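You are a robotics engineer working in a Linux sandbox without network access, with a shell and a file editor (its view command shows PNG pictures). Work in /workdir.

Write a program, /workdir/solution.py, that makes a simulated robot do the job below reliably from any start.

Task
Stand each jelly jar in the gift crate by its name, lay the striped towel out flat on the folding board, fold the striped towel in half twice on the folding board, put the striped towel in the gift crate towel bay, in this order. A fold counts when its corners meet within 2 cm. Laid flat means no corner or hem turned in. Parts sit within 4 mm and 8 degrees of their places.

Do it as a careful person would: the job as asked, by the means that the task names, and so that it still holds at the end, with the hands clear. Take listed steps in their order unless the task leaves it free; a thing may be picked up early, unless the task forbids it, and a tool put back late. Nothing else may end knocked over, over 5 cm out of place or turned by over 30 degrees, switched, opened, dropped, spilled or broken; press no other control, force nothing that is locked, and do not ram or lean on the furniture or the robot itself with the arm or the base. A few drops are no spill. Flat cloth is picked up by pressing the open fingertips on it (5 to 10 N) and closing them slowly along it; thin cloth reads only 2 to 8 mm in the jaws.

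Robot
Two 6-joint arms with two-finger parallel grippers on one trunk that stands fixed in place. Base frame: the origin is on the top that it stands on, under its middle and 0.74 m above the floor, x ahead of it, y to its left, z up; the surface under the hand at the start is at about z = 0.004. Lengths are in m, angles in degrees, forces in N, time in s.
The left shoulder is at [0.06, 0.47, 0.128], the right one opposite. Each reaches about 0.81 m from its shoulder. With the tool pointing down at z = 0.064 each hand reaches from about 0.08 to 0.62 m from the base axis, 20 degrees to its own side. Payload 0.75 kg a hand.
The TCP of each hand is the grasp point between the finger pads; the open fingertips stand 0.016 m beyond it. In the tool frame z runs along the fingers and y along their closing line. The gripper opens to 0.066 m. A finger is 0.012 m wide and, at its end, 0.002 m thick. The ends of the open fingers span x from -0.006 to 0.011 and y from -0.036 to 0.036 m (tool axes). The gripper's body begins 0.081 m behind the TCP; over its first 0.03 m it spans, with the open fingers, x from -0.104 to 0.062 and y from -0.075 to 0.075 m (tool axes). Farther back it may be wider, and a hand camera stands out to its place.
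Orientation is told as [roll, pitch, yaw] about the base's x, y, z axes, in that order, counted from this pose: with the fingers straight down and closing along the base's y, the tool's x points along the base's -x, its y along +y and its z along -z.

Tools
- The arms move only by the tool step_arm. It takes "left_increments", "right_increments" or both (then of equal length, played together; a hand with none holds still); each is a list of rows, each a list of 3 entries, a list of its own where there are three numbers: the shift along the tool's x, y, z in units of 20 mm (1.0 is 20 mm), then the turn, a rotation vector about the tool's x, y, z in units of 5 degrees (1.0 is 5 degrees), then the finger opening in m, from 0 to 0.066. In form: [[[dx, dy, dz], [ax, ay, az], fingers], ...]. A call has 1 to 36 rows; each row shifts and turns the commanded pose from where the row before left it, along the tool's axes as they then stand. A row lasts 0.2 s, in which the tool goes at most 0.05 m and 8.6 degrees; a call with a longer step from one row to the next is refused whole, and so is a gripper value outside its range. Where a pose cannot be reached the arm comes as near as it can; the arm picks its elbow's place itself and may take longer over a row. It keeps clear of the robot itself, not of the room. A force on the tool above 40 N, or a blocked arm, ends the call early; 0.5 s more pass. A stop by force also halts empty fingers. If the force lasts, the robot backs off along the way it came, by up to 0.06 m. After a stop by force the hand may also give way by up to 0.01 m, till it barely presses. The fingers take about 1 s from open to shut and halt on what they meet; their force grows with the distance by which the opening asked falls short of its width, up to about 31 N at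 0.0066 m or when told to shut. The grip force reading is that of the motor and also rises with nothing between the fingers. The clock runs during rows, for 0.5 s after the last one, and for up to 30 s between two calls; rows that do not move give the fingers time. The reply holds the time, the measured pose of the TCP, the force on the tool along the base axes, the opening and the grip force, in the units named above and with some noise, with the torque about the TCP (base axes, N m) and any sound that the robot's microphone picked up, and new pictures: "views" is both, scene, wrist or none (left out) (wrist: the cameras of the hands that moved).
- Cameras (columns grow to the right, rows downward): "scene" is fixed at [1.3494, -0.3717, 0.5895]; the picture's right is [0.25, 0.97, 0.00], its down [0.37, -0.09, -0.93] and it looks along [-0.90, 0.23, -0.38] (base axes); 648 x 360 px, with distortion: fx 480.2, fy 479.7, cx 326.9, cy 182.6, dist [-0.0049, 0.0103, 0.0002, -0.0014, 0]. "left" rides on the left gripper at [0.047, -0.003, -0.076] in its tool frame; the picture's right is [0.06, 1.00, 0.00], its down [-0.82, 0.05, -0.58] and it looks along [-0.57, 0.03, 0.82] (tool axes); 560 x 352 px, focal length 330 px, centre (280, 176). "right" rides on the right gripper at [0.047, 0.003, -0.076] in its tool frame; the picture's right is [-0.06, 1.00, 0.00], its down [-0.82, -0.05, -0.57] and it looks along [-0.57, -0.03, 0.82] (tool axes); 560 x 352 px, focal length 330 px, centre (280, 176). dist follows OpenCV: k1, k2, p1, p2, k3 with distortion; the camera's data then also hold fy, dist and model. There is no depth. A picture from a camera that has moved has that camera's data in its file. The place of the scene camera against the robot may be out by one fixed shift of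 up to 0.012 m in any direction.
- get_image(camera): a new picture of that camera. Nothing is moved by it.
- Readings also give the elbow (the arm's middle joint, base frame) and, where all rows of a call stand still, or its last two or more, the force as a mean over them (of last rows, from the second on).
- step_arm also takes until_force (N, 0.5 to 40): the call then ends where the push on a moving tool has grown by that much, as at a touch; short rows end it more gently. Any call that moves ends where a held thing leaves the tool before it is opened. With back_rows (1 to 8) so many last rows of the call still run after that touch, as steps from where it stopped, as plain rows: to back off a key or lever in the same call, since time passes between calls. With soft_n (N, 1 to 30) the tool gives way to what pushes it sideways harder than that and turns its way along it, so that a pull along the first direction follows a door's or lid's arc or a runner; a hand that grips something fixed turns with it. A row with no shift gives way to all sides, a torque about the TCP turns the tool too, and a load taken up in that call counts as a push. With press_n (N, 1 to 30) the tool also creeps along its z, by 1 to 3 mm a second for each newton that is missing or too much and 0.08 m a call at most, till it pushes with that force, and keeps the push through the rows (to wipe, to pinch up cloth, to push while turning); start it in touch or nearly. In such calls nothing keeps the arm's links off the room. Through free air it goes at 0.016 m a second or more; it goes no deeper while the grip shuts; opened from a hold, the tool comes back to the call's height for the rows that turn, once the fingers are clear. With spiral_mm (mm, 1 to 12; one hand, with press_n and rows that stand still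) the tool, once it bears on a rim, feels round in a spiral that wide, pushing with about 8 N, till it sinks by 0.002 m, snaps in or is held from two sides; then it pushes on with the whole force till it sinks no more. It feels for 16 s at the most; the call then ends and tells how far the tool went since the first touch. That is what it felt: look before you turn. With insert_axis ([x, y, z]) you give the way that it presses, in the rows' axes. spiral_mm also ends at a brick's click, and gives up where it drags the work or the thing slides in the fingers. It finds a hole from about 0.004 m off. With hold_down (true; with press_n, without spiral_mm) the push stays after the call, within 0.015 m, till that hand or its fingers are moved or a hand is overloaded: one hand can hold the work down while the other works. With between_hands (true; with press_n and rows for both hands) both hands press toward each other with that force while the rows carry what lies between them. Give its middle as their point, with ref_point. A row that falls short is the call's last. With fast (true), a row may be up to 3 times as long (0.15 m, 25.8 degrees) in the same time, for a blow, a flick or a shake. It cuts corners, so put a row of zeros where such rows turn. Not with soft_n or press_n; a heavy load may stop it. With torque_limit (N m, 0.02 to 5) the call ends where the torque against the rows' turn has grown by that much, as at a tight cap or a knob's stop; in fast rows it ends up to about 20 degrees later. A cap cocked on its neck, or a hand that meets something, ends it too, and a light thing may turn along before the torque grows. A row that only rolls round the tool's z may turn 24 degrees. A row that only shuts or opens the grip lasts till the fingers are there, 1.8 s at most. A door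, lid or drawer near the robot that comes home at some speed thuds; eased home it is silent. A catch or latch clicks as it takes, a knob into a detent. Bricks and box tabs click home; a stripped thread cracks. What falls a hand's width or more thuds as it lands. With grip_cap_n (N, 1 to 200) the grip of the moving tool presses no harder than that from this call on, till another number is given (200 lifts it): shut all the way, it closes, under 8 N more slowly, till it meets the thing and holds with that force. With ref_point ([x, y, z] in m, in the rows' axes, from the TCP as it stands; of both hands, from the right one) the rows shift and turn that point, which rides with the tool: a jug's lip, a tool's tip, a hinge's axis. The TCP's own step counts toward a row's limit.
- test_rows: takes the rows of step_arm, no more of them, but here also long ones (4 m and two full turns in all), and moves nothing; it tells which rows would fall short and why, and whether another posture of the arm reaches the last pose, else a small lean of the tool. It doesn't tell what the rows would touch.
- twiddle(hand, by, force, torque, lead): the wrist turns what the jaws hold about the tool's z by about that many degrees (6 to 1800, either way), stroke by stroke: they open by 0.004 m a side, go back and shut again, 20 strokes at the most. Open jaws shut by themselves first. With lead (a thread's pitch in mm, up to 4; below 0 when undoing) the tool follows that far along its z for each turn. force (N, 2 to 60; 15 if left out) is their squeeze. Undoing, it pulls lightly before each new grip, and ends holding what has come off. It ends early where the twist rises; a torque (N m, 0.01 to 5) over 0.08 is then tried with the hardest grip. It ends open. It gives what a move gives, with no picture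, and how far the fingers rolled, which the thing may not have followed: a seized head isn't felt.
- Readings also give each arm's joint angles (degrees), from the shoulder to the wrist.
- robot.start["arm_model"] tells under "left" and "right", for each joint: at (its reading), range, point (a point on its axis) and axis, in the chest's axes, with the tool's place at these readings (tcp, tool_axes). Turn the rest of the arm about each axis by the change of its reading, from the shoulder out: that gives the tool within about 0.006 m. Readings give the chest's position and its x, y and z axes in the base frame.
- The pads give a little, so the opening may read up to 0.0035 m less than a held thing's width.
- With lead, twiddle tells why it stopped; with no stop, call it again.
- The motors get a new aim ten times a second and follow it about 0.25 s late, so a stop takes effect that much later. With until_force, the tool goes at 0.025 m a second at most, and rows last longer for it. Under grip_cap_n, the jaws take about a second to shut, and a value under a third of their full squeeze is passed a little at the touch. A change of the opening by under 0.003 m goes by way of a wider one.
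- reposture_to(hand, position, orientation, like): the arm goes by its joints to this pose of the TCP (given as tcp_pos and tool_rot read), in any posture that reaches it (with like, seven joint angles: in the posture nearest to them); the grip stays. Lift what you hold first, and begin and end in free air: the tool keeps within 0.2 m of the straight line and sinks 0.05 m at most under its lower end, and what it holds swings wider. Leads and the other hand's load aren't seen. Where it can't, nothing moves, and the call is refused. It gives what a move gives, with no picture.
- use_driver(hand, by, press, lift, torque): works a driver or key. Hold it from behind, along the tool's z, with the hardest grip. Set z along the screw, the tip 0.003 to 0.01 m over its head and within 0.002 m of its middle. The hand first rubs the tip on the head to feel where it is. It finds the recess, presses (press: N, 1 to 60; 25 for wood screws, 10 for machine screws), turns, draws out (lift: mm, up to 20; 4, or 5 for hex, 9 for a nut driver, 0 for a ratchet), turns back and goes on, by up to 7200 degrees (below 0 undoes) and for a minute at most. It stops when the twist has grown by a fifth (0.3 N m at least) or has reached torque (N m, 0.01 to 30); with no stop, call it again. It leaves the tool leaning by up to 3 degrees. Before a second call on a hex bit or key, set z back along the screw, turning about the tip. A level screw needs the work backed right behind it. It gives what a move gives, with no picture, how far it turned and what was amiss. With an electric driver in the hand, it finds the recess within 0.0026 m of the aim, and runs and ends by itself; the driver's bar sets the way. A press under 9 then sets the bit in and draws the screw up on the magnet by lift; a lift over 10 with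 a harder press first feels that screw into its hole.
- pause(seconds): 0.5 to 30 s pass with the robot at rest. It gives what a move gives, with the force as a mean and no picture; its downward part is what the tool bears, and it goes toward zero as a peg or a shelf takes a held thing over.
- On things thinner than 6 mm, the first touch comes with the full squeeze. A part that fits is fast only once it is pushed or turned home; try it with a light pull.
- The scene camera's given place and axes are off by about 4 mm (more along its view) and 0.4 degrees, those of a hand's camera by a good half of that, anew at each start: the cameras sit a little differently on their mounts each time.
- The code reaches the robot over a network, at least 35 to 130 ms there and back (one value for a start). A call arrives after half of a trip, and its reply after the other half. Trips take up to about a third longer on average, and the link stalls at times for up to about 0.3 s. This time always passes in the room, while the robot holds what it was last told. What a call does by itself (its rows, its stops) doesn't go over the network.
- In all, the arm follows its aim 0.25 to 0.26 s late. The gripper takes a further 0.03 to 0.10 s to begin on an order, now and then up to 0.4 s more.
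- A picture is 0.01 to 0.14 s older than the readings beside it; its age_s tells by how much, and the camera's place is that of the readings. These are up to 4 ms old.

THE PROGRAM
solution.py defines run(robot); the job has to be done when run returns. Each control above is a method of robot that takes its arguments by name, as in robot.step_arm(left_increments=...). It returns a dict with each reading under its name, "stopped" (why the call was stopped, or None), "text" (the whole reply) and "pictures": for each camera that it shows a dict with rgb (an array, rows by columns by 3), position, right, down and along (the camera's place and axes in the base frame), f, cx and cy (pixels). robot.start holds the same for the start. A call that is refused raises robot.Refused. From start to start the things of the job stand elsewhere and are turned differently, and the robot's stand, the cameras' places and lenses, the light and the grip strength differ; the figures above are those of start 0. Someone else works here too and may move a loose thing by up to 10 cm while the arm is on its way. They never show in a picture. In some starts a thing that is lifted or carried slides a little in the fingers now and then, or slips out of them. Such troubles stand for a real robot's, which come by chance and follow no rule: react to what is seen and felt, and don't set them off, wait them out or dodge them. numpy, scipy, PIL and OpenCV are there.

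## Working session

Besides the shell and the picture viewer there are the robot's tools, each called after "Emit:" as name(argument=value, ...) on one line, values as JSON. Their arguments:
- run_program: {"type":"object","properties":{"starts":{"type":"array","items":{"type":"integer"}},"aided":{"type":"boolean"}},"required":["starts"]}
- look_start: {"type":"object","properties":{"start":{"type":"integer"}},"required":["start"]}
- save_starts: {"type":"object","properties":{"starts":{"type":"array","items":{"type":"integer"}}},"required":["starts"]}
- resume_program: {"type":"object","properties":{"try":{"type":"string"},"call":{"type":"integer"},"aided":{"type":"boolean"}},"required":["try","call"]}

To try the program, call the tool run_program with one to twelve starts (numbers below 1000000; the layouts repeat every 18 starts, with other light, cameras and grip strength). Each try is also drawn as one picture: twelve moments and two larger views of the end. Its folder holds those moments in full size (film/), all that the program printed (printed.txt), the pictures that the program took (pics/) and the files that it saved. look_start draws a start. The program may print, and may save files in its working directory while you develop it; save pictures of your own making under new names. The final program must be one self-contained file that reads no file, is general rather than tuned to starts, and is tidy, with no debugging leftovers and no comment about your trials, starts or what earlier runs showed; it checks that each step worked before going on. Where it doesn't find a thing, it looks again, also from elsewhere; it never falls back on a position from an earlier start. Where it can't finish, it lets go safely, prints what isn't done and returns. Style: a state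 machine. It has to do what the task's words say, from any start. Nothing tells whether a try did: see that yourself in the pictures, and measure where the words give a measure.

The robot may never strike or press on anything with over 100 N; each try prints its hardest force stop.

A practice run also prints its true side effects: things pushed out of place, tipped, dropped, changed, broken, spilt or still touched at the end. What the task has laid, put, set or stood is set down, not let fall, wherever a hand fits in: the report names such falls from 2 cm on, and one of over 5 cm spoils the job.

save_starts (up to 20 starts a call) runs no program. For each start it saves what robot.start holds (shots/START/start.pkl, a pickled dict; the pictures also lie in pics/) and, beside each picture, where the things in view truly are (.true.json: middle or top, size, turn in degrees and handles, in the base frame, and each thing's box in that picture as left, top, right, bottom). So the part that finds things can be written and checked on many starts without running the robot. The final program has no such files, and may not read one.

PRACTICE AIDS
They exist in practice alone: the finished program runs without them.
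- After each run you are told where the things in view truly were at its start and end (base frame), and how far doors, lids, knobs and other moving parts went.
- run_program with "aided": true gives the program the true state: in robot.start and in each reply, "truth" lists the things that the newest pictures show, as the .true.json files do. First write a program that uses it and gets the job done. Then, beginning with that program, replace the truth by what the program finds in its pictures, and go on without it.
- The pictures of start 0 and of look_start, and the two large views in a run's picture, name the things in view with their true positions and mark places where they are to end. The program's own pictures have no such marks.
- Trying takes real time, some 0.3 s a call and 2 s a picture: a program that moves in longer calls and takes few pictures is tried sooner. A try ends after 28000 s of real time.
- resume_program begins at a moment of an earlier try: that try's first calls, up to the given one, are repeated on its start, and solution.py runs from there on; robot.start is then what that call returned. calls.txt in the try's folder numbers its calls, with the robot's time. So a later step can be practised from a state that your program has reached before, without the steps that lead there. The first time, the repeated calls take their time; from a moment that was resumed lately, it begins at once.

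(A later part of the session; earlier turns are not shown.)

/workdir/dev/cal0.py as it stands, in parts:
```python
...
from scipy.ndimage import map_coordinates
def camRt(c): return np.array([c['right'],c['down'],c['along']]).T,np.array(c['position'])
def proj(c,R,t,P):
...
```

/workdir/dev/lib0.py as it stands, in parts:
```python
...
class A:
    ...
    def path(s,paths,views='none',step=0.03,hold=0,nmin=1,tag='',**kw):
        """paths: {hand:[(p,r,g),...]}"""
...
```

View /workdir/tmp/m.png

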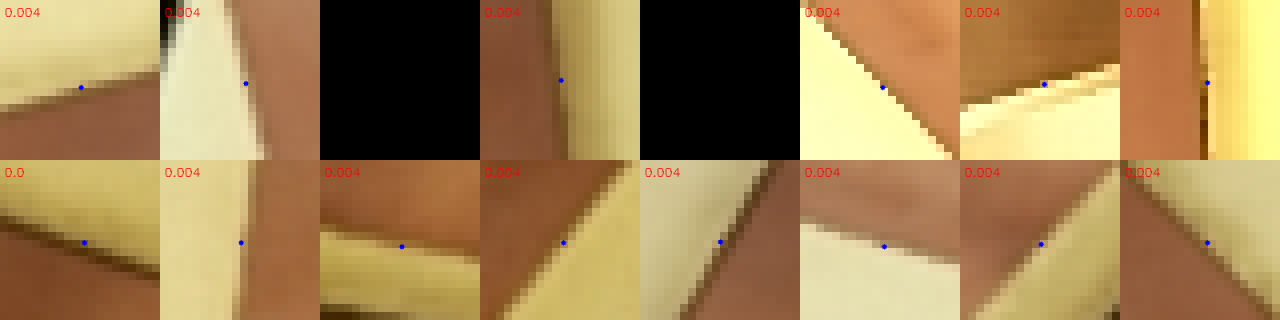

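```bash
mkdir -p /workdir/dev/parts && cd /workdir/dev && cat > parts/00_head.py <<'EOF'
"""Pack the gift crate: stand the jars by their names, spread the towel, fold it twice, put it in the bay.

Lengths are in m and angles in degrees, in the base frame. A hand's pose is the true place of the
middle of its fingertips with the tool's axes; the readings are corrected by joint offsets that are
measured on the folding board at the start.
"""
from collections import namedtuple

import cv2
import numpy as np
from scipy import ndimage
from scipy.optimize import least_squares
from scipy.spatial.transform import Rotation

OPEN, SHUT = 0.066, 0.0
FINGERTIP = 0.016                       # beyond the TCP
BOARD_HALF = np.array([0.158, 0.203])
BOARD_TOP = 0.004
UP = np.array([0.0, 0.0, 1.0])


class Trouble(Exception):
    """A step did not work; the message says what was seen or felt."""
EOF
cat > parts/10_geometry.py <<'EOF'
# ---------------------------------------------------------------- geometry

FINGERS_DOWN = np.diag([-1.0, 1.0, -1.0])
Pose = namedtuple("Pose", "at axes")


def turn(axis, degrees):
    """Rotation matrix about base axis 0, 1 or 2."""
    c, s = np.cos(np.radians(degrees)), np.sin(np.radians(degrees))
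    i, j = (axis + 1) % 3, (axis + 2) % 3
    matrix = np.eye(3)
    matrix[i, i], matrix[i, j], matrix[j, i], matrix[j, j] = c, -s, s, c
    return matrix


def spin(degrees):
    """Rotation matrix of a rotation vector."""
    return Rotation.from_rotvec(degrees, degrees=True).as_matrix()


def spin_between(first, second):
    """Rotation vector that takes the first axes to the second, told in the first."""
    return Rotation.from_matrix(first.T @ second).as_rotvec(degrees=True)


def tool_axes(yaw, lean=0.0):
    """Fingers down with the camera looking toward `yaw`, leaned that way about their closing line."""
    return turn(2, yaw) @ turn(1, -lean) @ FINGERS_DOWN


def heading(vector):
    return np.degrees(np.arctan2(vector[1], vector[0]))


def toward(degrees):
    return np.array([np.cos(np.radians(degrees)), np.sin(np.radians(degrees))])


def wrap(degrees, period=360.0):
    return (degrees + period / 2) % period - period / 2


def length(vector):
    return np.linalg.norm(vector, axis=-1)


def unit(vector):
    return vector / np.maximum(length(vector), 1e-12)[..., None]


def at_height(points, z):
    points = np.asarray(points, float)[..., :2]
    return np.concatenate([points, np.full(points.shape[:-1] + (1,), z)], axis=-1)


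class Frame(namedtuple("Frame", "centre yaw")):
    """Place and turn of a thing on the table."""

    def place(self, local):
        return self.centre + np.asarray(local, float) @ turn(2, self.yaw)[:2, :2].T

    def local(self, points):
        return (np.asarray(points, float)[..., :2] - self.centre) @ turn(2, self.yaw)[:2, :2]

    def corners(self, half):
        return self.place(np.array([[-1, -1], [1, -1], [1, 1], [-1, 1]]) * half)


class Grid:
    """A raster over the table: rows run along x, columns along y."""

    def __init__(self, centre, half, cell):
        count = np.round(np.broadcast_to(half, 2) / cell).astype(int)
        self.origin, self.cell, self.shape = np.asarray(centre[:2]) - count * cell, cell, tuple(2 * count + 1)

    def points(self):
        return self.place(np.moveaxis(np.indices(self.shape), 0, -1))

    def place(self, index):
        return self.origin + np.asarray(index) * self.cell

    def index(self, points):
        return (np.asarray(points)[..., :2] - self.origin) / self.cell

    def read(self, raster, points):
        index = np.moveaxis(self.index(points), -1, 0)
        return ndimage.map_coordinates(raster.astype(np.float32), index, order=1)


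class View:
    """A picture with the camera that took it. `axes` holds right, down and along as columns."""

    def __init__(self, picture):
        self.rgb = np.asarray(picture["rgb"], np.uint8)
        self.at = np.array(picture["position"], float)
        axes = np.array([picture["right"], picture["down"], picture["along"]], float).T
        self.axes = Rotation.from_matrix(axes).as_matrix()
        self.focal = np.array([picture["f"], picture.get("fy", picture["f"])], float)
        self.middle = np.array([picture["cx"], picture["cy"]], float) - 0.5
        self.distortion = np.array(picture.get("dist", np.zeros(5)), float)

    def project(self, points):
        """Pixels (column, row) of points; far outside the picture for points behind the camera."""
        seen = (np.asarray(points) - self.at) @ self.axes
        depth = np.maximum(seen[..., 2], 1e-6)
        x, y = np.clip(seen[..., 0] / depth, -2, 2), np.clip(seen[..., 1] / depth, -2, 2)
        k1, k2, p1, p2, k3 = self.distortion
        r2 = np.minimum(x * x + y * y, 1.0)
        radial = 1 + r2 * (k1 + r2 * (k2 + r2 * k3))
        bent = np.stack([x * radial + 2 * p1 * x * y + p2 * (r2 + 2 * x * x),
                         y * radial + p1 * (r2 + 2 * y * y) + 2 * p2 * x * y], axis=-1)
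        return np.where(seen[..., 2:] > 0.005, bent * self.focal + self.middle, -1e4)

    def sights(self, pixels):
        """Directions of pixels in the camera's own axes."""
        flat = (np.asarray(pixels, float) - self.middle) / self.focal
        if self.distortion.any() and flat.size:
            flat = cv2.undistortPoints(flat.reshape(-1, 1, 2), np.eye(3), self.distortion).reshape(flat.shape)
        return at_height(flat, 1.0)

    def on_level(self, pixels, z):
        rays = self.sights(pixels) @ self.axes.T
        return (self.at + rays * (z - self.at[2]) / np.minimum(rays[..., 2:], -1e-6))[..., :2]

    def colours(self, pixels):
        """Colours at a two-dimensional array of pixels; black outside the picture."""
        return cv2.remap(self.rgb.astype(np.float32), pixels.astype(np.float32), None, cv2.INTER_LINEAR)

    def from_above(self, grid, z):
        return self.colours(self.project(at_height(grid.points(), z)))


def hsv(rgb):
    """Hue in degrees, saturation and brightness from 0 to 1."""
    return np.moveaxis(cv2.cvtColor(np.float32(rgb) / 255, cv2.COLOR_RGB2HSV), -1, 0)


def is_board(rgb):
    hue, saturation, brightness = hsv(rgb)
    return (hue > 10) & (hue < 32) & (saturation > 0.3) & (brightness > 0.2)


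def is_table(rgb):
    hue, saturation, brightness = hsv(rgb)
    return (hue > 38) & (hue < 70) & (saturation > 0.14) & (brightness > 0.35)
EOF
cat > parts/20_arm.py <<'EOF'
# ---------------------------------------------------------------- arms

Goal = namedtuple("Goal", "at axes opening", defaults=(None, None, None))    # None: stays as it is


class Arm:
    """Kinematics, calibration and state of one arm."""

    UPPER_ARM = np.array([0.06, 0.0, 0.30])
    FOREARM = 0.30
    HAND = 0.1997 + FINGERTIP
    WRIST_TO_TOOL = turn(1, 90)
    CAMERA_AT = np.array([0.047, 0.0, -0.076 - FINGERTIP])
    CAMERA_PITCH = 35.0

    def __init__(self, name, start):
        model = start["arm_model"][name]
        self.name = name
        self.side = 1.0 if name == "left" else -1.0
        self.senses = np.array([-self.side, 1, 1, -self.side, 1, -self.side])
        self.shoulder = np.add(start["chest position"], model["point"][1])
        self.limits = np.delete(model["range"], 2, axis=0)
        self.errors = np.zeros(12)      # joint offsets, then the camera's turn and shift on its mount
        self.opening = OPEN
        self.take_readings(start)
        self.aim = self.reading         # the commanded pose, in the readings' terms
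        self.goal = self.pose           # where the last move was to end, in true terms

    def take_readings(self, reply):
        axes = Rotation.from_euler("xyz", reply[self.name + "_tool_rot"], degrees=True).as_matrix() @ FINGERS_DOWN
        self.reading = Pose(np.array(reply[self.name + "_tcp_pos"]) + FINGERTIP * axes[:, 2], axes)
        self.joints = np.delete(reply[self.name + "_joint angles"], 2)
        self.width = reply[self.name + "_grip_width"]
        self.force = np.array(reply[self.name + "_ft_force"])

    def forward(self, joints):
        q = joints * self.senses
        upper = turn(2, q[0]) @ turn(1, q[1])
        lower = upper @ turn(1, q[2] - 90)
        hand = lower @ turn(0, q[3]) @ turn(1, q[4]) @ turn(0, q[5])
        at = self.shoulder + upper @ self.UPPER_ARM + self.FOREARM * lower[:, 0] + self.HAND * hand[:, 0]
        return Pose(at, hand @ self.WRIST_TO_TOOL)

    def inverse(self, pose):
        """Joint angles for a pose, with the arm stretched toward it where it is out of reach."""
        wrist = pose.at - self.HAND * pose.axes[:, 2] - self.shoulder
        span, upper = length(wrist), length(self.UPPER_ARM)
        rise = np.degrees(np.arcsin(wrist[2] / span))
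        at_shoulder, at_wrist = (np.degrees(np.arccos(np.clip((a * a + span * span - b * b) / (2 * a * span), -1, 1)))
                                 for a, b in ((upper, self.FOREARM), (self.FOREARM, upper)))
        shoulder = heading(self.UPPER_ARM[::2]) - rise - at_shoulder
        slope = at_wrist - rise
        hand = (turn(2, heading(wrist)) @ turn(1, slope)).T @ pose.axes @ self.WRIST_TO_TOOL.T
        wrist_joints = np.degrees([np.arctan2(hand[1, 0], -hand[2, 0]), np.arccos(np.clip(hand[0, 0], -1, 1)),
                                   np.arctan2(hand[0, 1], hand[0, 2])])
        return np.array([heading(wrist), shoulder, slope + 90 - shoulder, *wrist_joints]) * self.senses

    def offset_by(self, pose, joints, offsets):
        """The pose, carried along with the hand as the joints turn by the offsets."""
        before, after = self.forward(joints), self.forward(joints + offsets)
        change = after.axes @ before.axes.T
        return Pose(after.at + change @ (pose.at - before.at), change @ pose.axes)

    @property
    def pose(self):
        return self.offset_by(self.reading, self.joints, self.errors[:6])

    def as_read(self, pose):
        return self.offset_by(pose, self.inverse(pose), -self.errors[:6])

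    def camera(self, told, joints, errors):
        """True pose of the hand camera from the one that came with its picture."""
        at, axes = self.offset_by(told, joints, errors[:6])
        return Pose(at + axes @ errors[9:], axes @ spin(errors[6:9]))

    def reaches(self, pose):
        """Whether the arm gets there with room to spare, short of a stretched elbow or a straight wrist."""
        joints = self.inverse(pose) - self.errors[:6]
        inside = (joints > self.limits[:, 0] + 4) & (joints < self.limits[:, 1] - 4)
        return inside.all() and joints[2] > 32 and joints[4] > 15 and abs(joints[3]) < 100

    def leaned(self, at, yaw, least=0.0, most=60.0):
        """The most upright pose at this place and yaw that the arm reaches, or None."""
        for lean in np.arange(least, most + 1, 2.0):
            pose = Pose(np.array(at, float), tool_axes(yaw, lean))
            if self.reaches(pose):
                return pose
        return None

    def bearing(self, point):
        return heading(np.asarray(point)[:2] - self.shoulder[:2])

    def viewpoint(self, target, yaw, lean, distance):
        """The pose in which the camera looks at the target from that distance."""
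        sight = tool_axes(yaw, lean + self.CAMERA_PITCH)[:, 2]
        axes = tool_axes(yaw, lean)
        return Pose(target - distance * sight - axes @ self.CAMERA_AT, axes)

    def rows_to(self, goal, count):
        """`count` rows of step_arm along the straight line to the goal."""
        start, opening = self.goal, self.opening
        turning = spin_between(start.axes, goal.axes)
        left_over = self.as_read(start)
        lag = self.aim.at - left_over.at, spin_between(left_over.axes, self.aim.axes)
        rows = []
        for share in np.arange(1, count + 1) / count:
            at, axes = self.as_read(Pose(start.at + share * (goal.at - start.at), start.axes @ spin(share * turning)))
            aim = Pose(at + (1 - share) * lag[0], axes @ spin((1 - share) * lag[1]))
            shift = aim.at - self.aim.at - FINGERTIP * (aim.axes[:, 2] - self.aim.axes[:, 2])
            self.opening = goal.opening if goal.opening > opening else opening + share * (goal.opening - opening)
            rows.append([(shift @ self.aim.axes / 0.02).tolist(), (spin_between(self.aim.axes, aim.axes) / 5).tolist(),
                         float(np.clip(self.opening, SHUT, OPEN))])
            self.aim = aim
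        self.goal = Pose(goal.at, goal.axes)
        return rows

    def complete(self, goal):
        goal = Goal(*goal)
        return Goal(self.goal.at if goal.at is None else np.array(goal.at, float),
                    self.goal.axes if goal.axes is None else goal.axes,
                    self.opening if goal.opening is None else goal.opening)

    def rows_needed(self, goal, speed):
        """Rows that keep a move within the speed and within what a row may do."""
        end = self.as_read(goal)
        angle = length(spin_between(self.aim.axes, end.axes))
        way = length(end.at - self.aim.at) + FINGERTIP * np.radians(angle)
        return int(np.ceil(max(way / min(0.2 * speed, 0.045), angle / 7.8, 1e-3)))


class Rig:
    """Both arms and the cameras, in true terms."""

    MOST_ROWS = 36

    def __init__(self, robot):
        self.robot = robot
        self.left, self.right = Arm("left", robot.start), Arm("right", robot.start)
        self.arms = (self.left, self.right)
        self.scene_errors = np.zeros(6)     # the scene camera's turn and shift

    def other(self, arm):
        return self.right if arm is self.left else self.left

    def move(self, paths, speed=0.2, least_rows=1, rest=0, **options):
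        """Take each arm through its goals, in step with the other. Returns why it was stopped, or None."""
        rows = {arm: [] for arm in paths}
        for leg in zip(*paths.values()):
            goals = {arm: arm.complete(goal) for arm, goal in zip(paths, leg)}
            count = max(least_rows, *(arm.rows_needed(goal, speed) for arm, goal in goals.items()))
            for arm, goal in goals.items():
                rows[arm] += arm.rows_to(goal, count)
        for arm in paths:
            rows[arm] += [[[0, 0, 0], [0, 0, 0], rows[arm][-1][2]]] * rest
        for first in range(0, max(map(len, rows.values())), self.MOST_ROWS):
            call = {arm.name + "_increments": rows[arm][first:first + self.MOST_ROWS] for arm in paths}
            reply = self.robot.step_arm(**call, views="none", **options)
            for arm in self.arms:
                arm.take_readings(reply)
            if reply["stopped"] or "press_n" in options:
                for arm in paths:
                    arm.aim, arm.goal = arm.reading, arm.pose
            if reply["stopped"]:
                return reply["stopped"]
        return None

    def go(self, arm, *goals, **options):
        return self.move({arm: goals}, **options)

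    def settle(self, arms, within=0.0015, tries=3):
        """Make up for sag and friction until the readings agree with the last goals."""
        for _ in range(tries):
            off = [arm for arm in arms if length(arm.pose.at - arm.goal.at) > within
                   or length(spin_between(arm.pose.axes, arm.goal.axes)) > 600 * within]
            if not off:
                return
            for arm in off:
                arm.aim = arm.reading
            self.move({arm: [Goal()] for arm in off})

    def look(self, arm=None):
        """A new picture from an arm's camera, or from the scene camera."""
        name = arm.name if arm else "scene"
        view = View(self.robot.get_image(camera=name)["pictures"][name])
        view.arm, view.told = arm, Pose(view.at, view.axes)
        view.joints = arm.joints if arm else None
        view.at, view.axes = self.camera(view, arm.errors if arm else self.scene_errors)
        return view

    @staticmethod
    def camera(view, errors):
        if view.arm:
            return view.arm.camera(view.told, view.joints, errors)
        return Pose(view.told.at + errors[3:], view.told.axes @ spin(errors[:3]))
EOF
cat > parts/30_board.py <<'EOF'
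# ---------------------------------------------------------------- the board, and calibration on it

def find_board(view):
    """Rough place of the board: the brown rectangle with table around it. None if it is not seen."""
    grid = Grid((0.25, 0.0), (0.45, 0.8), 0.005)
    above = view.from_above(grid, BOARD_TOP)
    brown = is_board(above).astype(np.float32)
    patch = Grid((0, 0), 0.3, grid.cell).points()
    best = (0.45, None)
    for yaw in range(-45, 46, 3):
        beyond = (abs(Frame(np.zeros(2), yaw).local(patch)) - BOARD_HALF).max(axis=-1)
        inside, rim = beyond < 0, (beyond > 0) & (beyond < 0.03)
        score = cv2.filter2D(brown, -1, np.float32(inside / inside.sum() - 0.5 * rim / rim.sum()),
                             borderType=cv2.BORDER_CONSTANT)
        if score.max() > best[0]:
            best = (score.max(), Frame(grid.place(np.unravel_index(score.argmax(), score.shape)), yaw))
    return best[1]


def board_edge_points(view, board, search):
    """Where brown turns to yellow within `search` pixels of the board's edges.

    Gives the sight of each such point, the edge that it belongs to and that edge's height: an edge
    that faces the camera shows its foot.
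    """
    corners = board.corners(BOARD_HALF)
    steps = np.arange(-search - 5, search + 5.1, 0.5)
    pixels, edges, heights = [np.zeros((0, 2))], [], []
    for edge in range(4):
        start, end = corners[edge], corners[(edge + 1) % 4]
        along = unit(end - start)
        outward = np.array([along[1], -along[0]])
        beyond = (view.at[:2] - start) @ outward
        if view.arm and beyond > 0.55 * view.at[2]:
            continue        # seen this flatly, the edge may be hidden by what stands beside the board
        z = 0.0 if beyond > 0 else BOARD_TOP
        line = start + np.linspace(0.03, 0.97, 40)[:, None] * (end - start)
        here, ahead, outside = (view.project(at_height(line + 0.001 * d, z)) for d in (0, along, outward))
        across = unit(ahead - here)[:, ::-1] * [1, -1]
        across *= np.sign((across * (outside - here)).sum(axis=1))[:, None]
        tracks = here[:, None] + steps[:, None] * across[:, None]
        colours = np.mean([view.colours(tracks + k * unit(ahead - here)[:, None]) for k in (-1, 0, 1)], axis=0)
        brown, yellow = (ndimage.minimum_filter1d(test(colours), 4, axis=1) for test in (is_board, is_table))
        greenness = colours[..., 1] / (colours[..., 0] + 1)
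        for i, crossing in enumerate(brown[:, :-16] & yellow[:, 16:]):
            found = np.flatnonzero(crossing)
            if len(found) == 0 or np.ptp(found) > 16:
                continue
            first = int(np.median(found))
            ramp = greenness[i, first:first + 17]
            share = np.clip((ramp - ramp[:3].mean()) / max(ramp[-3:].mean() - ramp[:3].mean(), 1e-3), 0, 1)
            pixels.append([here[i] + (steps[first] + 0.5 * ((1 - share).sum() - 0.5)) * across[i]])
            edges.append(edge)
            heights.append(z)
    return view.sights(np.concatenate(pixels)), np.array(edges, int), np.array(heights)


def calibrate(rig, views, board):
    """Fit the arms' and cameras' errors and the board's place to the board's edges in the views.

    Returns the board and, for each view, the number of edge points that agree with the fit.
    """
    arm_spread = [1.5, 0.7, 0.7, 3.0, 2.0, 3.0] + [0.25] * 3 + [0.002] * 3
    spread = np.array(2 * arm_spread + [0.5] * 3 + [0.008] * 3 + [0.03, 0.03, 3.0])
    part = {rig.left: slice(0, 12), rig.right: slice(12, 24), None: slice(24, 30)}

    def board_of(x):
        return Frame(board.centre + x[30:32], board.yaw + x[32])

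    def misses(x, view, points):
        sights, edges, heights = points
        at, axes = rig.camera(view, x[part[view.arm]])
        corners = board_of(x).corners(BOARD_HALF)
        start, end = (np.column_stack([corners[k % 4], heights]) - at for k in (edges, edges + 1))
        normal = np.cross(start, end) @ axes
        return view.focal[0] * (normal * sights).sum(axis=1) / length(normal[:, :2])

    x = np.zeros(33)
    for search, tolerance in ((60, 6.0), (20, 2.0), (6, 1.0)):
        found = [board_edge_points(view, board_of(x), search if view.arm else min(search, 15)) for view in views]

        def residuals(scaled):
            pixels = np.concatenate([misses(scaled * spread, *pair) for pair in zip(views, found)]) / tolerance
            return np.concatenate([0.35 * np.sign(pixels) * np.sqrt(np.log1p(pixels ** 2)), scaled])

        x = least_squares(residuals, x / spread, max_nfev=12).x * spread
        for view in views:
            view.at, view.axes = rig.camera(view, x[part[view.arm]])
    for arm in rig.arms:
        goal = arm.as_read(arm.goal)
        arm.errors = x[part[arm]]
        arm.goal = arm.offset_by(goal, arm.inverse(goal), arm.errors[:6])
    rig.scene_errors = x[part[None]]
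    return board_of(x), [int((abs(misses(x, *pair)) < 2).sum()) for pair in zip(views, found)]
EOF
cat > build.py <<'EOF'
"""build.py [exp]: concatenates parts into solution.py; with an experiment file it adds the debug wrapper."""
import glob,sys,os
D=os.path.dirname(os.path.abspath(__file__))
def core(): return "\n\n".join(open(f).read() for f in sorted(glob.glob(D+'/parts/*.py')))
if __name__=='__main__':
    s=core(); open(D+'/core.py','w').write(s)
    if len(sys.argv)>1 and sys.argv[1]!='final':
        s+="\n\n"+open(D+'/debug.py').read()+"\n\n"+open(D+'/'+sys.argv[1]).read()
    if len(sys.argv)>1:
        compile(s,'solution.py','exec'); open(D+'/../solution.py','w').write(s); print(len(s.splitlines()),'lines')
EOF
cat > debug.py <<'EOF'
import pickle as _pickle, time as _time, traceback as _tb, sys as _sys
np.set_printoptions(precision=4,suppress=True,linewidth=200)
_F=open('dbg.txt','w')
def dbg(*a):
    _F.write(' '.join(str(x) for x in a)+'\n'); _F.flush()
class Spy:
    def __init__(s,robot):
        s._r=robot; s.start=robot.start; s.Refused=robot.Refused; s.n=0; s.t=0; s.truth={}; s.log=[]; s.views=[]; s._take(robot.start)
    def _take(s,r):
        for t in r.get('truth',[]) or []: s.truth[t['name']]=t
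        s.t=r.get('time',s.t)
    def __getattr__(s,name):
        f=getattr(s._r,name)
        def g(**kw):
            r=f(**kw); s.n+=1; s._take(r); s.last=r
            fr=_sys._getframe(1); names=[]
            while fr and len(names)<3:
                if fr.f_code.co_name not in('move','go','look','<dictcomp>','<genexpr>','_look'): names.append(fr.f_code.co_name)
                fr=fr.f_back
            s.where='<'.join(names)
            if name=='get_image':
                t=s.truth.get('striped towel',{}) if r.get('truth') else {}
                dbg('#%d t%.0f PIC%d'%(s.n,s.t,len(s.views)),kw['camera'],s.where,t.get('own_corners',''),t.get('lies_open',''),t.get('top_z',''))
            else:
                hs=[h for h in('left','right') if h+'_increments' in kw or kw.get('hand')==h]
                dbg('#%d t%.0f'%(s.n,s.t),s.where,{k:v for k,v in kw.items() if 'incr' not in k and k!='views'} or '',*['%s%d %s %s F%s w%s'%(h[0].upper(),len(kw.get(h+'_increments',[])),r[h+'_tcp_pos'],r[h+'_tool_rot'],r[h+'_ft_force'],r[h+'_grip_width']) for h in hs],r['stopped'] or '',*[l for l in r['text'].split('\n') if not l.startswith(('time','left_','right_','chest','left joints','right joints')) and l!=r['stopped']])
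            s.log.append({k:v for k,v in r.items() if k not in('pictures','text')})
            return r
        return g
_look0=Rig.look
def _look(self,arm=None,*a,**k):
    v=_look0(self,arm,*a,**k); r=self.robot
    r.views.append(dict(n=r.n,t=r.t,where=r.where,cam=arm.name if arm else 'scene',png=cv2.imencode('.png',v.rgb)[1],view={k:(tuple(x) if k=='told' else x) for k,x in v.__dict__.items() if k not in('rgb','arm') and not k.startswith('_')},
        truth={t['name']:t for t in r.last.get('truth',[]) or []},poses={x.name:(*x.pose,x.width) for x in self.arms},errors={x.name:x.errors for x in self.arms}))
    return v
Rig.look=_look
def harness(fn):
    def run(robot):
        s=Spy(robot); t0=_time.time()
        try: fn(s)
        except Exception as e:
            dbg(_tb.format_exc()); print('EXC',repr(e))
        finally:
            dbg('real time',round(_time.time()-t0))
            _pickle.dump(dict(views=s.views,log=s.log,start={k:v for k,v in robot.start.items() if k!='pictures'}),open('dump.pkl','wb'))
    return run
EOF
python3 build.py; cat > t1.py <<'EOF'
from core import *
import pickle,json,time
np.set_printoptions(precision=4,suppress=True,linewidth=200)
for s in range(36):
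    d=pickle.load(open(f'../shots/{s}/start.pkl','rb')); T={t['name']:t for t in json.load(open(f'../shots/{s}/pics/000_scene.true.json'))['things']}
    t=time.time(); b=find_board(View(d['pictures']['scene'])); print(s,((b.centre-T['folding board']['top'][:2])*1000).round(),b.yaw,end=' | ')
print(time.time()-t)
a=Arm('left',d); print(a.forward(a.joints),a.reading,a.inverse(a.reading),a.joints)
class R: pass
for s in (1,2,3,24):
    L=pickle.load(open(f'../runs/005_start{s}/log.pkl','rb')); r=R(); r.start=L[0]; rig=Rig(r)
    tb=[t for t in L[0]['truth'] if t['name']=='folding board'][0]['top']
    for sub in (1,5):
        views=[]
        for i,x in enumerate(L):
            for h,p in x.get('pictures',{}).items():
                if (i==0)!=(h=='scene') or (i%sub): continue
                v=View(p); v.arm=getattr(rig,h,None); v.told=Pose(v.at,v.axes); v.joints=np.delete(x[h+'_joint angles'],2) if v.arm else None; views.append(v)
        t=time.time(); b,n=calibrate(rig,views,find_board(views[0])); print(s,((b.centre-tb[:2])*1000).round(1),round(b.yaw,2),n[:12],round(time.time()-t,1))
        for a in rig.arms: print('   ',a.errors[:9].round(1),(a.errors[9:]*1000).round(1))
EOF
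python3 t1.py
```

```text
0 [-10.  -0.] 0 | 1 [-25.  -0.] 0 | 2 [-20.  10.] 0 | 3 [-20. -10.] 0 | 4 [-5.  5.] 0 | 5 [ 0. -5.] 0 | 6 [ 0. -5.] 0 | 7 [-10.  10.] 0 | 8 [-10.   5.] 0 | 9 [-10.  -0.] 0 | 10 [  0. -20.] 0 | 11 [ 0. -0.] 0 | 12 [ 0. 10.] 0 | 13 [-25.  10.] 0 | 14 [-5. -0.] 0 | 15 [ 5. -0.] 0 | 16 [-5. 10.] 0 | 17 [-5. 15.] 0 | 18 [15.  5.] 0 | 19 [0. 5.] 0 | 20 [-15.  10.] 0 | 21 [-5. 20.] 0 | 22 [ 0. 10.] 0 | 23 [ -5. -10.] 0 | 24 [10. 15.] 0 | 25 [-10.  10.] 0 | 26 [  5. -10.] 0 | 27 [-5.  5.] 0 | 28 [ -5. -10.] 0 | 29 [  0. -20.] 0 | 30 [-10.  -5.] 0 | 31 [-25.  -0.] 0 | 32 [-10.  20.] -3 | 33 [-25.  10.] 0 | 34 [-5. -0.] 0 | 35 [-30.  45.] 0 | 0.09507489204406738
Pose(at=array([0.351 , 0.0319, 0.198 ]), axes=array([[-0.9999,  0.0088, -0.0126],
       [ 0.0086,  0.9998,  0.0189],
       [ 0.0127,  0.0188, -0.9997]])) Pose(at=array([0.3511, 0.032 , 0.198 ]), axes=array([[-0.9999,  0.0072, -0.0121],
       [ 0.007 ,  0.9998,  0.0193],
       [ 0.0122,  0.0192, -0.9997]])) [ 56.4047  44.689   22.8195  -0.038  113.7948  55.983 ] [ 56.4  44.7  22.8   0.  113.8  55.9]
1 [-6.9  0.1] -0.21 [155, 0, 64, 115, 51, 59, 39, 44, 119, 97, 91, 0] 5.0
    [ 1.   0.2  0.2 -2.1  0.1  0.7 -0.  -0.1  0. ] [-3.4  1.7 -2.7]
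    [ 0.1 -0.1  0.3 -0.4  1.7  1.3 -0.1  0.1  0.1] [-1.8  0.9 -1. ]
1 [-5.5 -0.4] -0.46 [155, 49, 99, 113, 95, 68, 68, 86, 110, 69] 1.1
    [ 1.2 -0.   0.  -2.1  0.5  0.7  0.   0.1  0. ] [-0.5  0.6 -1.1]
    [ 0.  -0.   0.2 -0.4  1.6  1.4 -0.1  0.1  0.1] [-1.5  0.5 -1.3]
2 [-6.3 -5. ] -0.64 [160, 107, 65, 98, 52, 61, 103, 39, 57, 107, 68, 96] 6.6
    [ 1.2  0.4 -0.3 -1.7 -0.5  2.2 -0.4  0.1  0.1] [-0.7  0.6  1.9]
    [ 0.5 -0.2  0.7 -3.   1.6  0.3  0.2  0.2  0.1] [1.3 0.9 4.2]
2 [-8.6 -4.6] -0.35 [160, 52, 107, 28, 21, 84, 73, 97, 61, 63] 1.5
    [ 1.6  0.2  0.  -1.5 -0.9  2.8 -0.1 -0.1 -0. ] [-1.5  0.7  0.4]
    [ 0.9 -0.4  1.1 -3.   1.4  0.2  0.2  0.2  0.1] [1.6 0.9 3.3]
3 [ 2.3 -0.9] -0.16 [145, 93, 70, 82, 88, 32, 60, 43, 57, 119, 63, 44] 6.4
    [ 2.   0.5 -0.6 -5.  -1.6 -1.2 -0.1  0.   0. ] [-1.1 -1.4  4.3]
    [-0.1 -0.3  0.2  0.5 -0.8 -1.  -0.   0.3  0.2] [1.  1.  6.2]
3 [ 1.1 -3. ] -0.2 [145, 86, 78, 74, 99, 60, 64, 97, 100, 88] 1.2
    [ 2.2  0.3  0.2 -5.  -2.2 -1.1 -0.  -0.  -0. ] [-1.1 -0.   2.3]
    [ 0.2  0.2  0.1  0.3 -0.9 -0.6 -0.2  0.2  0.1] [1.5 0.4 2. ]
24 [-1.9  1. ] 0.24 [136, 47, 37, 69, 30, 25, 56, 72, 44, 3, 43, 82] 4.5
    [-1.6 -0.1  0.1  4.   0.6 -1.  -0.  -0.   0. ] [-0.7 -0.5  0.8]
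    [ 0.3 -0.2  0.4 -0.1 -0.  -4.9 -0.2 -0.  -0.1] [0.1 1.6 0.2]
24 [-1.1  1.8] 0.08 [136, 29, 4, 69, 59, 69, 104, 48, 100, 44] 1.1
    [-1.5 -0.   0.   3.8  0.6 -1.1 -0.   0.   0. ] [-0.1 -0.2  0.5]
    [ 0.2 -0.   0.1  0.   0.1 -4.8 -0.1 -0.  -0.1] [0.3 2.1 0.6]
```

```bash
cd /workdir/dev; cat > t2.py <<'EOF'
from core import *
import pickle
np.set_printoptions(precision=2,suppress=True,linewidth=200)
d=pickle.load(open('../shots/0/start.pkl','rb'))
rng=np.random.default_rng(0)
boards=[np.array(b) for b in([.31,-.045,.004],[.31,-.195,.004],[.26,-.195,.004],[.31,-.145,.004])]
sp=np.array([1.5,0.7,0.7,3,2,3]+[.25]*3+[.002]*3)
for name in('left','right'):
    arm=Arm(name,d); v0=View(d['pictures'][name]); Rl=arm.reading.axes.T@v0.axes; tl=arm.reading.axes.T@(v0.at-arm.reading.at)
    fing=ndimage.binary_dilation(v0.rgb.max(2)<60,iterations=6)
    def clear(p):
        pts=[p.at,p.at-0.215*p.axes[:,2],p.at+p.axes@[0.06,0,-0.1],p.at+p.axes@[-0.1,0,-0.11]]
        return all(q[0]>0.12 and q[2]>0.13 and length(q[:2]-arm.shoulder[:2])>0.17 for q in pts) and arm.reaches(p)
    def info(p,b):
        q=arm.inverse(p); told=Pose(p.at+p.axes@tl,p.axes@Rl); C=Frame(b[:2],0).corners(BOARD_HALF); J=[]
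        for k in range(4):
            al=unit(C[(k+1)%4]-C[k]); out=np.array([al[1],-al[0]])
            if (told.at[:2]-C[k])@out>0.55*told.at[2]: continue
            P=at_height(C[k]+np.linspace(.03,.97,20)[:,None]*(C[(k+1)%4]-C[k]),0.004)
            v0.at,v0.axes=told; u=v0.project(P); t=unit(v0.project(P+[*al*.001,0])-u); n=t[:,::-1]*[1,-1]
            ok=(u>25).all(1)&(u<[535,327]).all(1); ui=u[ok].astype(int); ok[ok]=~fing[ui[:,1],ui[:,0]]
            if ok.sum()<3: continue
            j=[]
            for i in range(12):
                e=np.zeros(12); e[i]=sp[i]*.01; v0.at,v0.axes=arm.camera(told,q,e); j.append(((v0.project(P)-u)*n).sum(1)[ok]/.01)
            J.append(np.array(j).T/np.sqrt(ok.sum())*min(1.5,np.sqrt(ok.sum()/5)))
        if not J: return np.zeros((12,12))
        J=np.vstack(J); return J.T@J
    c=[]
    for yaw in range(-60,151,15):
      for lean in(-35,-25,-15,0,15):
        for dist in(0.35,0.42,0.5):
          for dy in((0,0.1) if name=='left' else (0,-0.05)):
            y=-arm.side*yaw; ps=[arm.viewpoint(b+[0,dy,0],y,lean,dist) for b in boards]
            if all(clear(p) for p in ps): c.append(((y,lean,dist,dy),[info(p,b) for p,b in zip(ps,boards)]))
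    W=[]
    for b in boards:
        G=[]
        for loc in([.12,.16],[-.12,.16]) if name=='left' else ([.12,-.16],[-.12,-.16],[0,0],[0.05,-.3]):
            p=arm.leaned([*(b[:2]+loc),0.004],arm.bearing(b[:2]+loc)); q=arm.inverse(p)
            G.append(np.array([ (arm.offset_by(p,q,np.eye(12)[i,:6]*sp[i]*.01).at-p.at)/.01*1000 for i in range(12)]).T)
        if name=='left':
            p=Pose(b+[0.035,0.5,0.05],tool_axes(0)); q=arm.inverse(p); G.append(np.array([ 3*spin_between(p.axes,arm.offset_by(p,q,np.eye(12)[i,:6]*sp[i]*.01).axes)/.01 for i in range(12)]).T)
        W.append(np.vstack(G))
    def cost(S): return np.mean([np.trace(W[k]@np.linalg.inv(np.eye(12)+sum(c[i][1][k] for i in S))@W[k].T)/len(W[k]) for k in range(4)])**.5
    for n in(2,3,4):
        S=list(rng.choice(len(c),n))
        for it in range(3):
            for j in range(n): S[j]=min(range(len(c)),key=lambda i:cost(S[:j]+[i]+S[j+1:]))
        print(name,len(c),round(cost(S),2),[c[i][0] for i in S])
EOF
python3 t2.py
```

```text
left 29 1.48 [(-60.0, 0, 0.35, 0.1), (-105.0, 15, 0.42, 0)]
left 29 1.12 [(-105.0, 0, 0.35, 0.1), (-75.0, 15, 0.35, 0), (-75.0, 0, 0.5, 0.1)]
left 29 1.04 [(-105.0, 15, 0.5, 0), (-105.0, 0, 0.35, 0.1), (-60.0, 0, 0.42, 0.1), (-75.0, 15, 0.35, 0)]
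right 118 1.43 [(150.0, 15, 0.35, -0.05), (-15.0, -15, 0.35, -0.05)]
right 118 0.8 [(-15.0, -25, 0.35, 0), (150.0, -35, 0.35, -0.05), (90.0, 15, 0.35, -0.05)]
right 118 0.62 [(-60.0, -35, 0.35, 0), (150.0, -35, 0.35, 0), (150.0, 15, 0.35, -0.05), (90.0, 15, 0.35, -0.05)]
```

```bash
cd /workdir/dev; cat > common.py <<'EOF'
def survey(rig):
    scene=rig.look(); board=find_board(scene); views=[scene]
    L,R=rig.left,rig.right
    home={a:Goal([0.33,a.side*0.36,0.25],tool_axes(-a.side*30),OPEN) for a in rig.arms}
    rig.move({a:[home[a]] for a in rig.arms},speed=0.25)
    for arm,plan in((L,[(-105,0,.35,.1),(-75,15,.35,0),(-60,0,.42,.1)]),(R,[(-15,-25,.35,0),(90,15,.35,-.05),(150,-35,.35,-.05)])):
        for yaw,lean,dist,dy in plan:
            rig.go(arm,arm.viewpoint(at_height(board.place([0,dy]),BOARD_TOP),yaw,lean,dist),speed=0.25,rest=1); views.append(rig.look(arm))
        rig.go(arm,home[arm],speed=0.25)
    board,n=calibrate(rig,views,board)
    dbg('board',board,n,L.errors,R.errors)
    return board,home
def true_corners(rig):
    return np.array(rig.robot.truth['striped towel']['own_corners'])
def pinch(rig,targets,opening=0.035,force=7,pics=True):
    """targets {arm:(xy,yaw,z)}"""
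    P={a:a.leaned([*t[0],t[2]],t[1]) for a,t in targets.items()}
    rig.move({a:[(p.at+0.05*UP,a.leaned(p.at+0.05*UP,targets[a][1]).axes,opening),(p.at+0.02*UP,p.axes)] for a,p in P.items()})
    rig.settle(list(P),0.002,2)
    rig.move({a:[(p.at+0.004*UP,)] for a,p in P.items()},speed=0.05)
    rig.move({a:[Goal()] for a in P},least_rows=4,press_n=force)
    if pics: [rig.look(a) for a in P]
    dbg('pressed',[(a.pose.at-p.at)*1000 for a,p in P.items()])
    rig.move({a:[Goal(opening=SHUT)] for a in P},least_rows=6,rest=2,press_n=force)
    dbg('pinched',[((a.pose.at-p.at)*1000,a.width) for a,p in P.items()])
def G(arm,at,yaw,least=0):
    p=arm.leaned(at,yaw,least,75)
    if p is None: raise Trouble('unreachable %s %s %s'%(arm.name,at,yaw))
    return p
EOF
cat > e1.py <<'EOF'
exec(open('/workdir/dev/common.py').read())
@harness
def run(robot):
    rig=Rig(robot); L,R=rig.left,rig.right
    board,home=survey(rig); bx,by=board.centre
    C=true_corners(rig); m=np.array(robot.truth['striped towel']['centre'])
    rig.go(R,R.viewpoint(m,R.bearing(m),-25,0.3),rest=1); rig.look(R); C=true_corners(rig)
    k=2; u=unit((m-C[k])[:2]); yaw=wrap(heading(-u)-R.bearing(m),180)+R.bearing(m)
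    pinch(rig,{R:(C[k,:2]+0.022*u,yaw,0.004)})
    p=R.pose.at
    rig.go(R,(p+0.06*UP,),G(R,[p[0],p[1]+0.05,0.25],60,20),G(R,[bx+0.02,by+0.05,0.43],60,50),G(R,[bx+0.02,by+0.2,0.43],70,50),rest=2); rig.look()
    rig.go(R,G(R,[bx+0.02,by+0.12,0.36],70,40),G(R,[bx+0.02,by-0.05,0.2],70,20),G(R,[bx+0.02,by-0.25,0.06],70)); rig.look()
    C=true_corners(rig); c=C[0]; u=unit((R.pose.at-c)[:2])
    rig.go(L,L.viewpoint(c,-75,0,0.25),rest=1); rig.look(L); c=true_corners(rig)[0]
    pinch(rig,{L:(c[:2]+0.022*u,-80,0.004)})
    yl=by+0.19
    rig.move({L:[(L.pose.at+0.05*UP,),G(L,[bx-0.1,yl,0.24],-80,20)],R:[(R.pose.at+0.03*UP,),G(R,[bx-0.1,yl-0.36,0.24],80,20)]}); rig.settle(rig.arms,0.003,1)
    rig.move({R:[G(R,[bx-0.1,yl-0.385,0.24],80,20)]},rest=2); rig.look()
    rig.move({a:[G(a,[x,y,z],-a.side*70,0) for x,z in((bx-0.06,0.18),(bx+0.04,0.09),(bx+0.12,0.02))] for a,y in((L,yl),(R,yl-0.38))}); rig.look()
    rig.go(R,(R.goal.at-0.012*UP,),(None,None,0.04),rest=3); rig.go(R,(R.goal.at+0.06*UP,),(*R.viewpoint(np.array([bx,by-0.05,0]),20,-25,0.4),OPEN),rest=1); rig.look(R)
    C=true_corners(rig); k=1 if abs(length(C[1]-C[0])-0.33)<abs(length(C[3]-C[0])-0.33) else 3
    dbg('apex',k,length(C-C[0])); k=3
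    u=unit(unit((C[0]-C[k])[:2])+unit((C[2]-C[k])[:2])); yaw=wrap(heading(-u)-R.bearing(C[k]),180)+R.bearing(C[k])
    pinch(rig,{R:(C[k,:2]+0.022*u,yaw,0.004)})
    yl=by+0.15
    rig.move({L:[(L.pose.at+0.05*UP,),G(L,[bx-0.13,yl,0.30],-60,20)],R:[(R.pose.at+0.05*UP,),G(R,[bx-0.13,yl-0.28,0.30],60,20)]}); rig.settle(rig.arms,0.003,1)
    rig.move({R:[G(R,[bx-0.13,yl-0.30,0.30],60,20)]},rest=2); rig.look()
    rig.move({a:[G(a,[x,y,z],-a.side*50,0) for x,z in((bx-0.13,0.25),(bx-0.07,0.21),(bx+0.03,0.12),(bx+0.115,0.03),(bx+0.115,0.01))] for a,y in((L,yl),(R,yl-0.30))}); rig.look()
    rig.move({a:[(None,None,0.04)] for a in rig.arms},rest=3)
    rig.move({a:[(a.goal.at+0.06*UP,),home[a]] for a in rig.arms})
    rig.go(R,R.viewpoint(np.array([bx,by,0]),0,-25,0.43),rest=1); rig.look(R); rig.look()
EOF
python3 build.py e1.py
```

```text
543 lines
```

Emit:
run_program(starts=[1,2,4,8,14,17], aided=true)

```text
start 1: the program ran to its end; ended at 92 s after 60 calls; force stops 0; side effects: none; picture: runs/007_start1/film.png
truly, at the start (base frame, m): cherry jelly jar middle [0.156, 0.361, 0.032], turned -122.0 degrees; peach jelly jar middle [0.065, 0.113, 0.032], turned 1.0 degrees; grape jelly jar middle [0.068, 0.33, 0.032], turned -34.0 degrees; mint jelly jar middle [0.078, 0.176, 0.032], turned 83.0 degrees; striped towel middle [0.429, -0.373, 0.018], its own corners [[0.314, -0.39, 0.015], [0.369, -0.368, 0.001], [0.492, -0.298, 0.001], [0.475, -0.414, 0.045]], 26% lying open; folding board top [0.31, -0.095, 0.004], turned 90.0 degrees; gift crate towel bay top [0.345, 0.242, 0.006], turned 90.0 degrees; gift crate middle [0.345, 0.29, 0.021], turned 90.0 degrees
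truly, at the end (base frame, m): cherry jelly jar middle [0.156, 0.361, 0.032], turned -122.0 degrees; peach jelly jar middle [0.065, 0.113, 0.032], turned 1.0 degrees; grape jelly jar middle [0.068, 0.33, 0.032], turned -34.0 degrees; mint jelly jar middle [0.078, 0.176, 0.032], turned 83.0 degrees; striped towel middle [0.273, -0.266, 0.015], its own corners [[0.124, -0.164, 0.001], [0.174, -0.189, 0.009], [0.366, -0.245, 0.008], [0.305, -0.259, 0.005]], 31% lying open; folding board top [0.31, -0.095, 0.004], turned 90.0 degrees; gift crate towel bay top [0.345, 0.242, 0.006], turned 90.0 degrees; gift crate middle [0.345, 0.29, 0.021], turned 90.0 degrees

start 2: the program ran to its end; ended at 100 s after 62 calls; force stops 0; side effects: none; picture: runs/007_start2/film.png
truly, at the start (base frame, m): cherry jelly jar middle [0.16, 0.224, 0.032], turned 153.0 degrees; peach jelly jar middle [0.153, 0.114, 0.032], turned -76.0 degrees; grape jelly jar middle [0.217, 0.399, 0.032], turned -114.0 degrees; mint jelly jar middle [0.085, 0.084, 0.032], turned 101.0 degrees; striped towel middle [0.349, -0.545, 0.017], its own corners [[0.235, -0.59, 0.01], [0.293, -0.526, 0.001], [0.381, -0.439, 0.001], [0.393, -0.586, 0.041]], 30% lying open; folding board top [0.31, -0.195, 0.004], turned 90.0 degrees; gift crate towel bay top [0.345, 0.142, 0.006], turned 90.0 degrees; gift crate middle [0.345, 0.19, 0.021], turned 90.0 degrees
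truly, at the end (base frame, m): cherry jelly jar middle [0.16, 0.224, 0.032], turned 153.0 degrees; peach jelly jar middle [0.153, 0.114, 0.032], turned -76.0 degrees; grape jelly jar middle [0.217, 0.399, 0.032], turned -114.0 degrees; mint jelly jar middle [0.085, 0.084, 0.032], turned 101.0 degrees; striped towel middle [0.258, -0.361, 0.016], its own corners [[0.116, -0.301, 0.006], [0.18, -0.368, 0.007], [0.262, -0.217, 0.014], [0.421, -0.322, 0.027]], 35% lying open; folding board top [0.31, -0.195, 0.004], turned 90.0 degrees; gift crate towel bay top [0.345, 0.142, 0.006], turned 90.0 degrees; gift crate middle [0.345, 0.19, 0.021], turned 90.0 degrees

start 4: the program ran to its end; ended at 51 s after 30 calls; force stops 0; side effects: none; picture: runs/007_start4/film.png
truly, at the start (base frame, m): cherry jelly jar middle [0.167, 0.317, 0.032], turned 14.0 degrees; peach jelly jar middle [0.077, 0.075, 0.032], turned 22.0 degrees; grape jelly jar middle [0.284, 0.449, 0.032], turned -174.0 degrees; mint jelly jar middle [0.152, 0.177, 0.032], turned -70.0 degrees; striped towel middle [0.357, -0.492, 0.019], its own corners [[0.241, -0.507, 0.004], [0.3, -0.461, 0.001], [0.442, -0.417, 0.001], [0.325, -0.533, 0.007]], 24% lying open; folding board top [0.31, -0.145, 0.004], turned 90.0 degrees; gift crate towel bay top [0.345, 0.192, 0.006], turned 90.0 degrees; gift crate middle [0.345, 0.24, 0.021], turned 90.0 degrees
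truly, at the end (base frame, m): cherry jelly jar middle [0.167, 0.317, 0.032], turned 14.0 degrees; peach jelly jar middle [0.077, 0.075, 0.032], turned 22.0 degrees; grape jelly jar middle [0.284, 0.449, 0.032], turned -174.0 degrees; mint jelly jar middle [0.152, 0.177, 0.032], turned -70.0 degrees; striped towel middle [0.361, -0.489, 0.018], its own corners [[0.242, -0.509, 0.003], [0.3, -0.461, 0.001], [0.435, -0.41, 0.001], [0.343, -0.527, 0.022]], 24% lying open; folding board top [0.31, -0.145, 0.004], turned 90.0 degrees; gift crate towel bay top [0.345, 0.192, 0.006], turned 90.0 degrees; gift crate middle [0.345, 0.24, 0.021], turned 90.0 degrees
EXC AttributeError("'NoneType' object has no attribute 'at'")

start 8: the program ran to its end; ended at 93 s after 63 calls; force stops 1, the hardest at 40 N; side effects: none; picture: runs/007_start8/film.png
truly, at the start (base frame, m): cherry jelly jar middle [0.014, 0.234, 0.032], turned -66.0 degrees; peach jelly jar middle [0.077, 0.089, 0.032], turned -103.0 degrees; grape jelly jar middle [0.157, 0.259, 0.032], turned 92.0 degrees; mint jelly jar middle [-0.001, 0.126, 0.032], turned -129.0 degrees; striped towel middle [0.361, -0.423, 0.02], its own corners [[0.265, -0.479, 0.013], [0.282, -0.412, 0.006], [0.388, -0.308, 0.005], [0.32, -0.461, 0.047]], 22% lying open; folding board top [0.31, -0.145, 0.004], turned 90.0 degrees; gift crate towel bay top [0.345, 0.192, 0.006], turned 90.0 degrees; gift crate middle [0.345, 0.24, 0.021], turned 90.0 degrees
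truly, at the end (base frame, m): cherry jelly jar middle [0.014, 0.234, 0.032], turned -66.0 degrees; peach jelly jar middle [0.077, 0.089, 0.032], turned -103.0 degrees; grape jelly jar middle [0.157, 0.259, 0.032], turned 92.0 degrees; mint jelly jar middle [-0.001, 0.126, 0.032], turned -129.0 degrees; striped towel middle [0.306, -0.267, 0.018], its own corners [[0.239, -0.34, 0.032], [0.194, -0.23, 0.006], [0.341, -0.197, 0.007], [0.476, -0.298, 0.009]], 32% lying open; folding board top [0.31, -0.145, 0.004], turned 90.0 degrees; gift crate towel bay top [0.345, 0.192, 0.006], turned 90.0 degrees; gift crate middle [0.345, 0.24, 0.021], turned 90.0 degrees

start 14: the program ran to its end; ended at 93 s after 64 calls; force stops 0; side effects: none; picture: runs/007_start14/film.png
truly, at the start (base frame, m): cherry jelly jar middle [0.108, 0.275, 0.032], turned -164.0 degrees; peach jelly jar middle [0.047, 0.091, 0.032], turned -88.0 degrees; grape jelly jar middle [0.035, 0.329, 0.032], turned -169.0 degrees; mint jelly jar middle [0.166, 0.151, 0.032], turned 122.0 degrees; striped towel middle [0.387, -0.465, 0.02], its own corners [[0.275, -0.493, 0.028], [0.326, -0.466, 0.001], [0.459, -0.406, 0.001], [0.387, -0.522, 0.019]], 27% lying open; folding board top [0.31, -0.145, 0.004], turned 90.0 degrees; gift crate towel bay top [0.345, 0.192, 0.006], turned 90.0 degrees; gift crate middle [0.345, 0.24, 0.021], turned 90.0 degrees
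truly, at the end (base frame, m): cherry jelly jar middle [0.108, 0.275, 0.032], turned -164.0 degrees; grape jelly jar middle [0.035, 0.329, 0.032], turned -169.0 degrees; mint jelly jar middle [0.166, 0.151, 0.032], turned 122.0 degrees; striped towel middle [0.291, -0.021, 0.018], its own corners [[0.471, -0.052, 0.019], [0.227, -0.07, 0.034], [0.33, 0.006, 0.01], [0.16, -0.068, 0.043]], 28% lying open; folding board top [0.31, -0.145, 0.004], turned 90.0 degrees; gift crate towel bay top [0.345, 0.192, 0.006], turned 90.0 degrees; gift crate middle [0.345, 0.24, 0.021], turned 90.0 degrees

start 17: the program ran to its end; ended at 51 s after 30 calls; force stops 0; side effects: gift towel is still touched; picture: runs/007_start17/film.png
truly, at the start (base frame, m): cherry jelly jar middle [0.081, 0.219, 0.032], turned 71.0 degrees; peach jelly jar middle [0.098, 0.082, 0.032], turned 0.0 degrees; grape jelly jar middle [0.153, 0.246, 0.032], turned 1.0 degrees; mint jelly jar middle [0.161, 0.162, 0.032], turned 84.0 degrees; striped towel middle [0.325, -0.464, 0.018], its own corners [[0.236, -0.493, 0.004], [0.265, -0.468, 0.001], [0.371, -0.397, 0.006], [0.338, -0.509, 0.033]], 27% lying open; folding board top [0.31, -0.195, 0.004], turned 90.0 degrees; gift crate towel bay top [0.345, 0.142, 0.006], turned 90.0 degrees; gift crate middle [0.345, 0.19, 0.021], turned 90.0 degrees
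truly, at the end (base frame, m): cherry jelly jar middle [0.081, 0.219, 0.032], turned 71.0 degrees; peach jelly jar middle [0.098, 0.082, 0.032], turned 0.0 degrees; grape jelly jar middle [0.153, 0.246, 0.032], turned 1.0 degrees; mint jelly jar middle [0.161, 0.162, 0.032], turned 84.0 degrees; striped towel middle [0.323, -0.404, 0.026], its own corners [[0.316, -0.242, 0.005], [0.28, -0.317, 0.029], [0.323, -0.429, 0.068], [0.406, -0.358, 0.005]], 27% lying open; folding board top [0.31, -0.195, 0.004], turned 90.0 degrees; gift crate towel bay top [0.345, 0.142, 0.006], turned 90.0 degrees; gift crate middle [0.345, 0.19, 0.021], turned 90.0 degrees
EXC AttributeError("'NoneType' object has no attribute 'at'")
```

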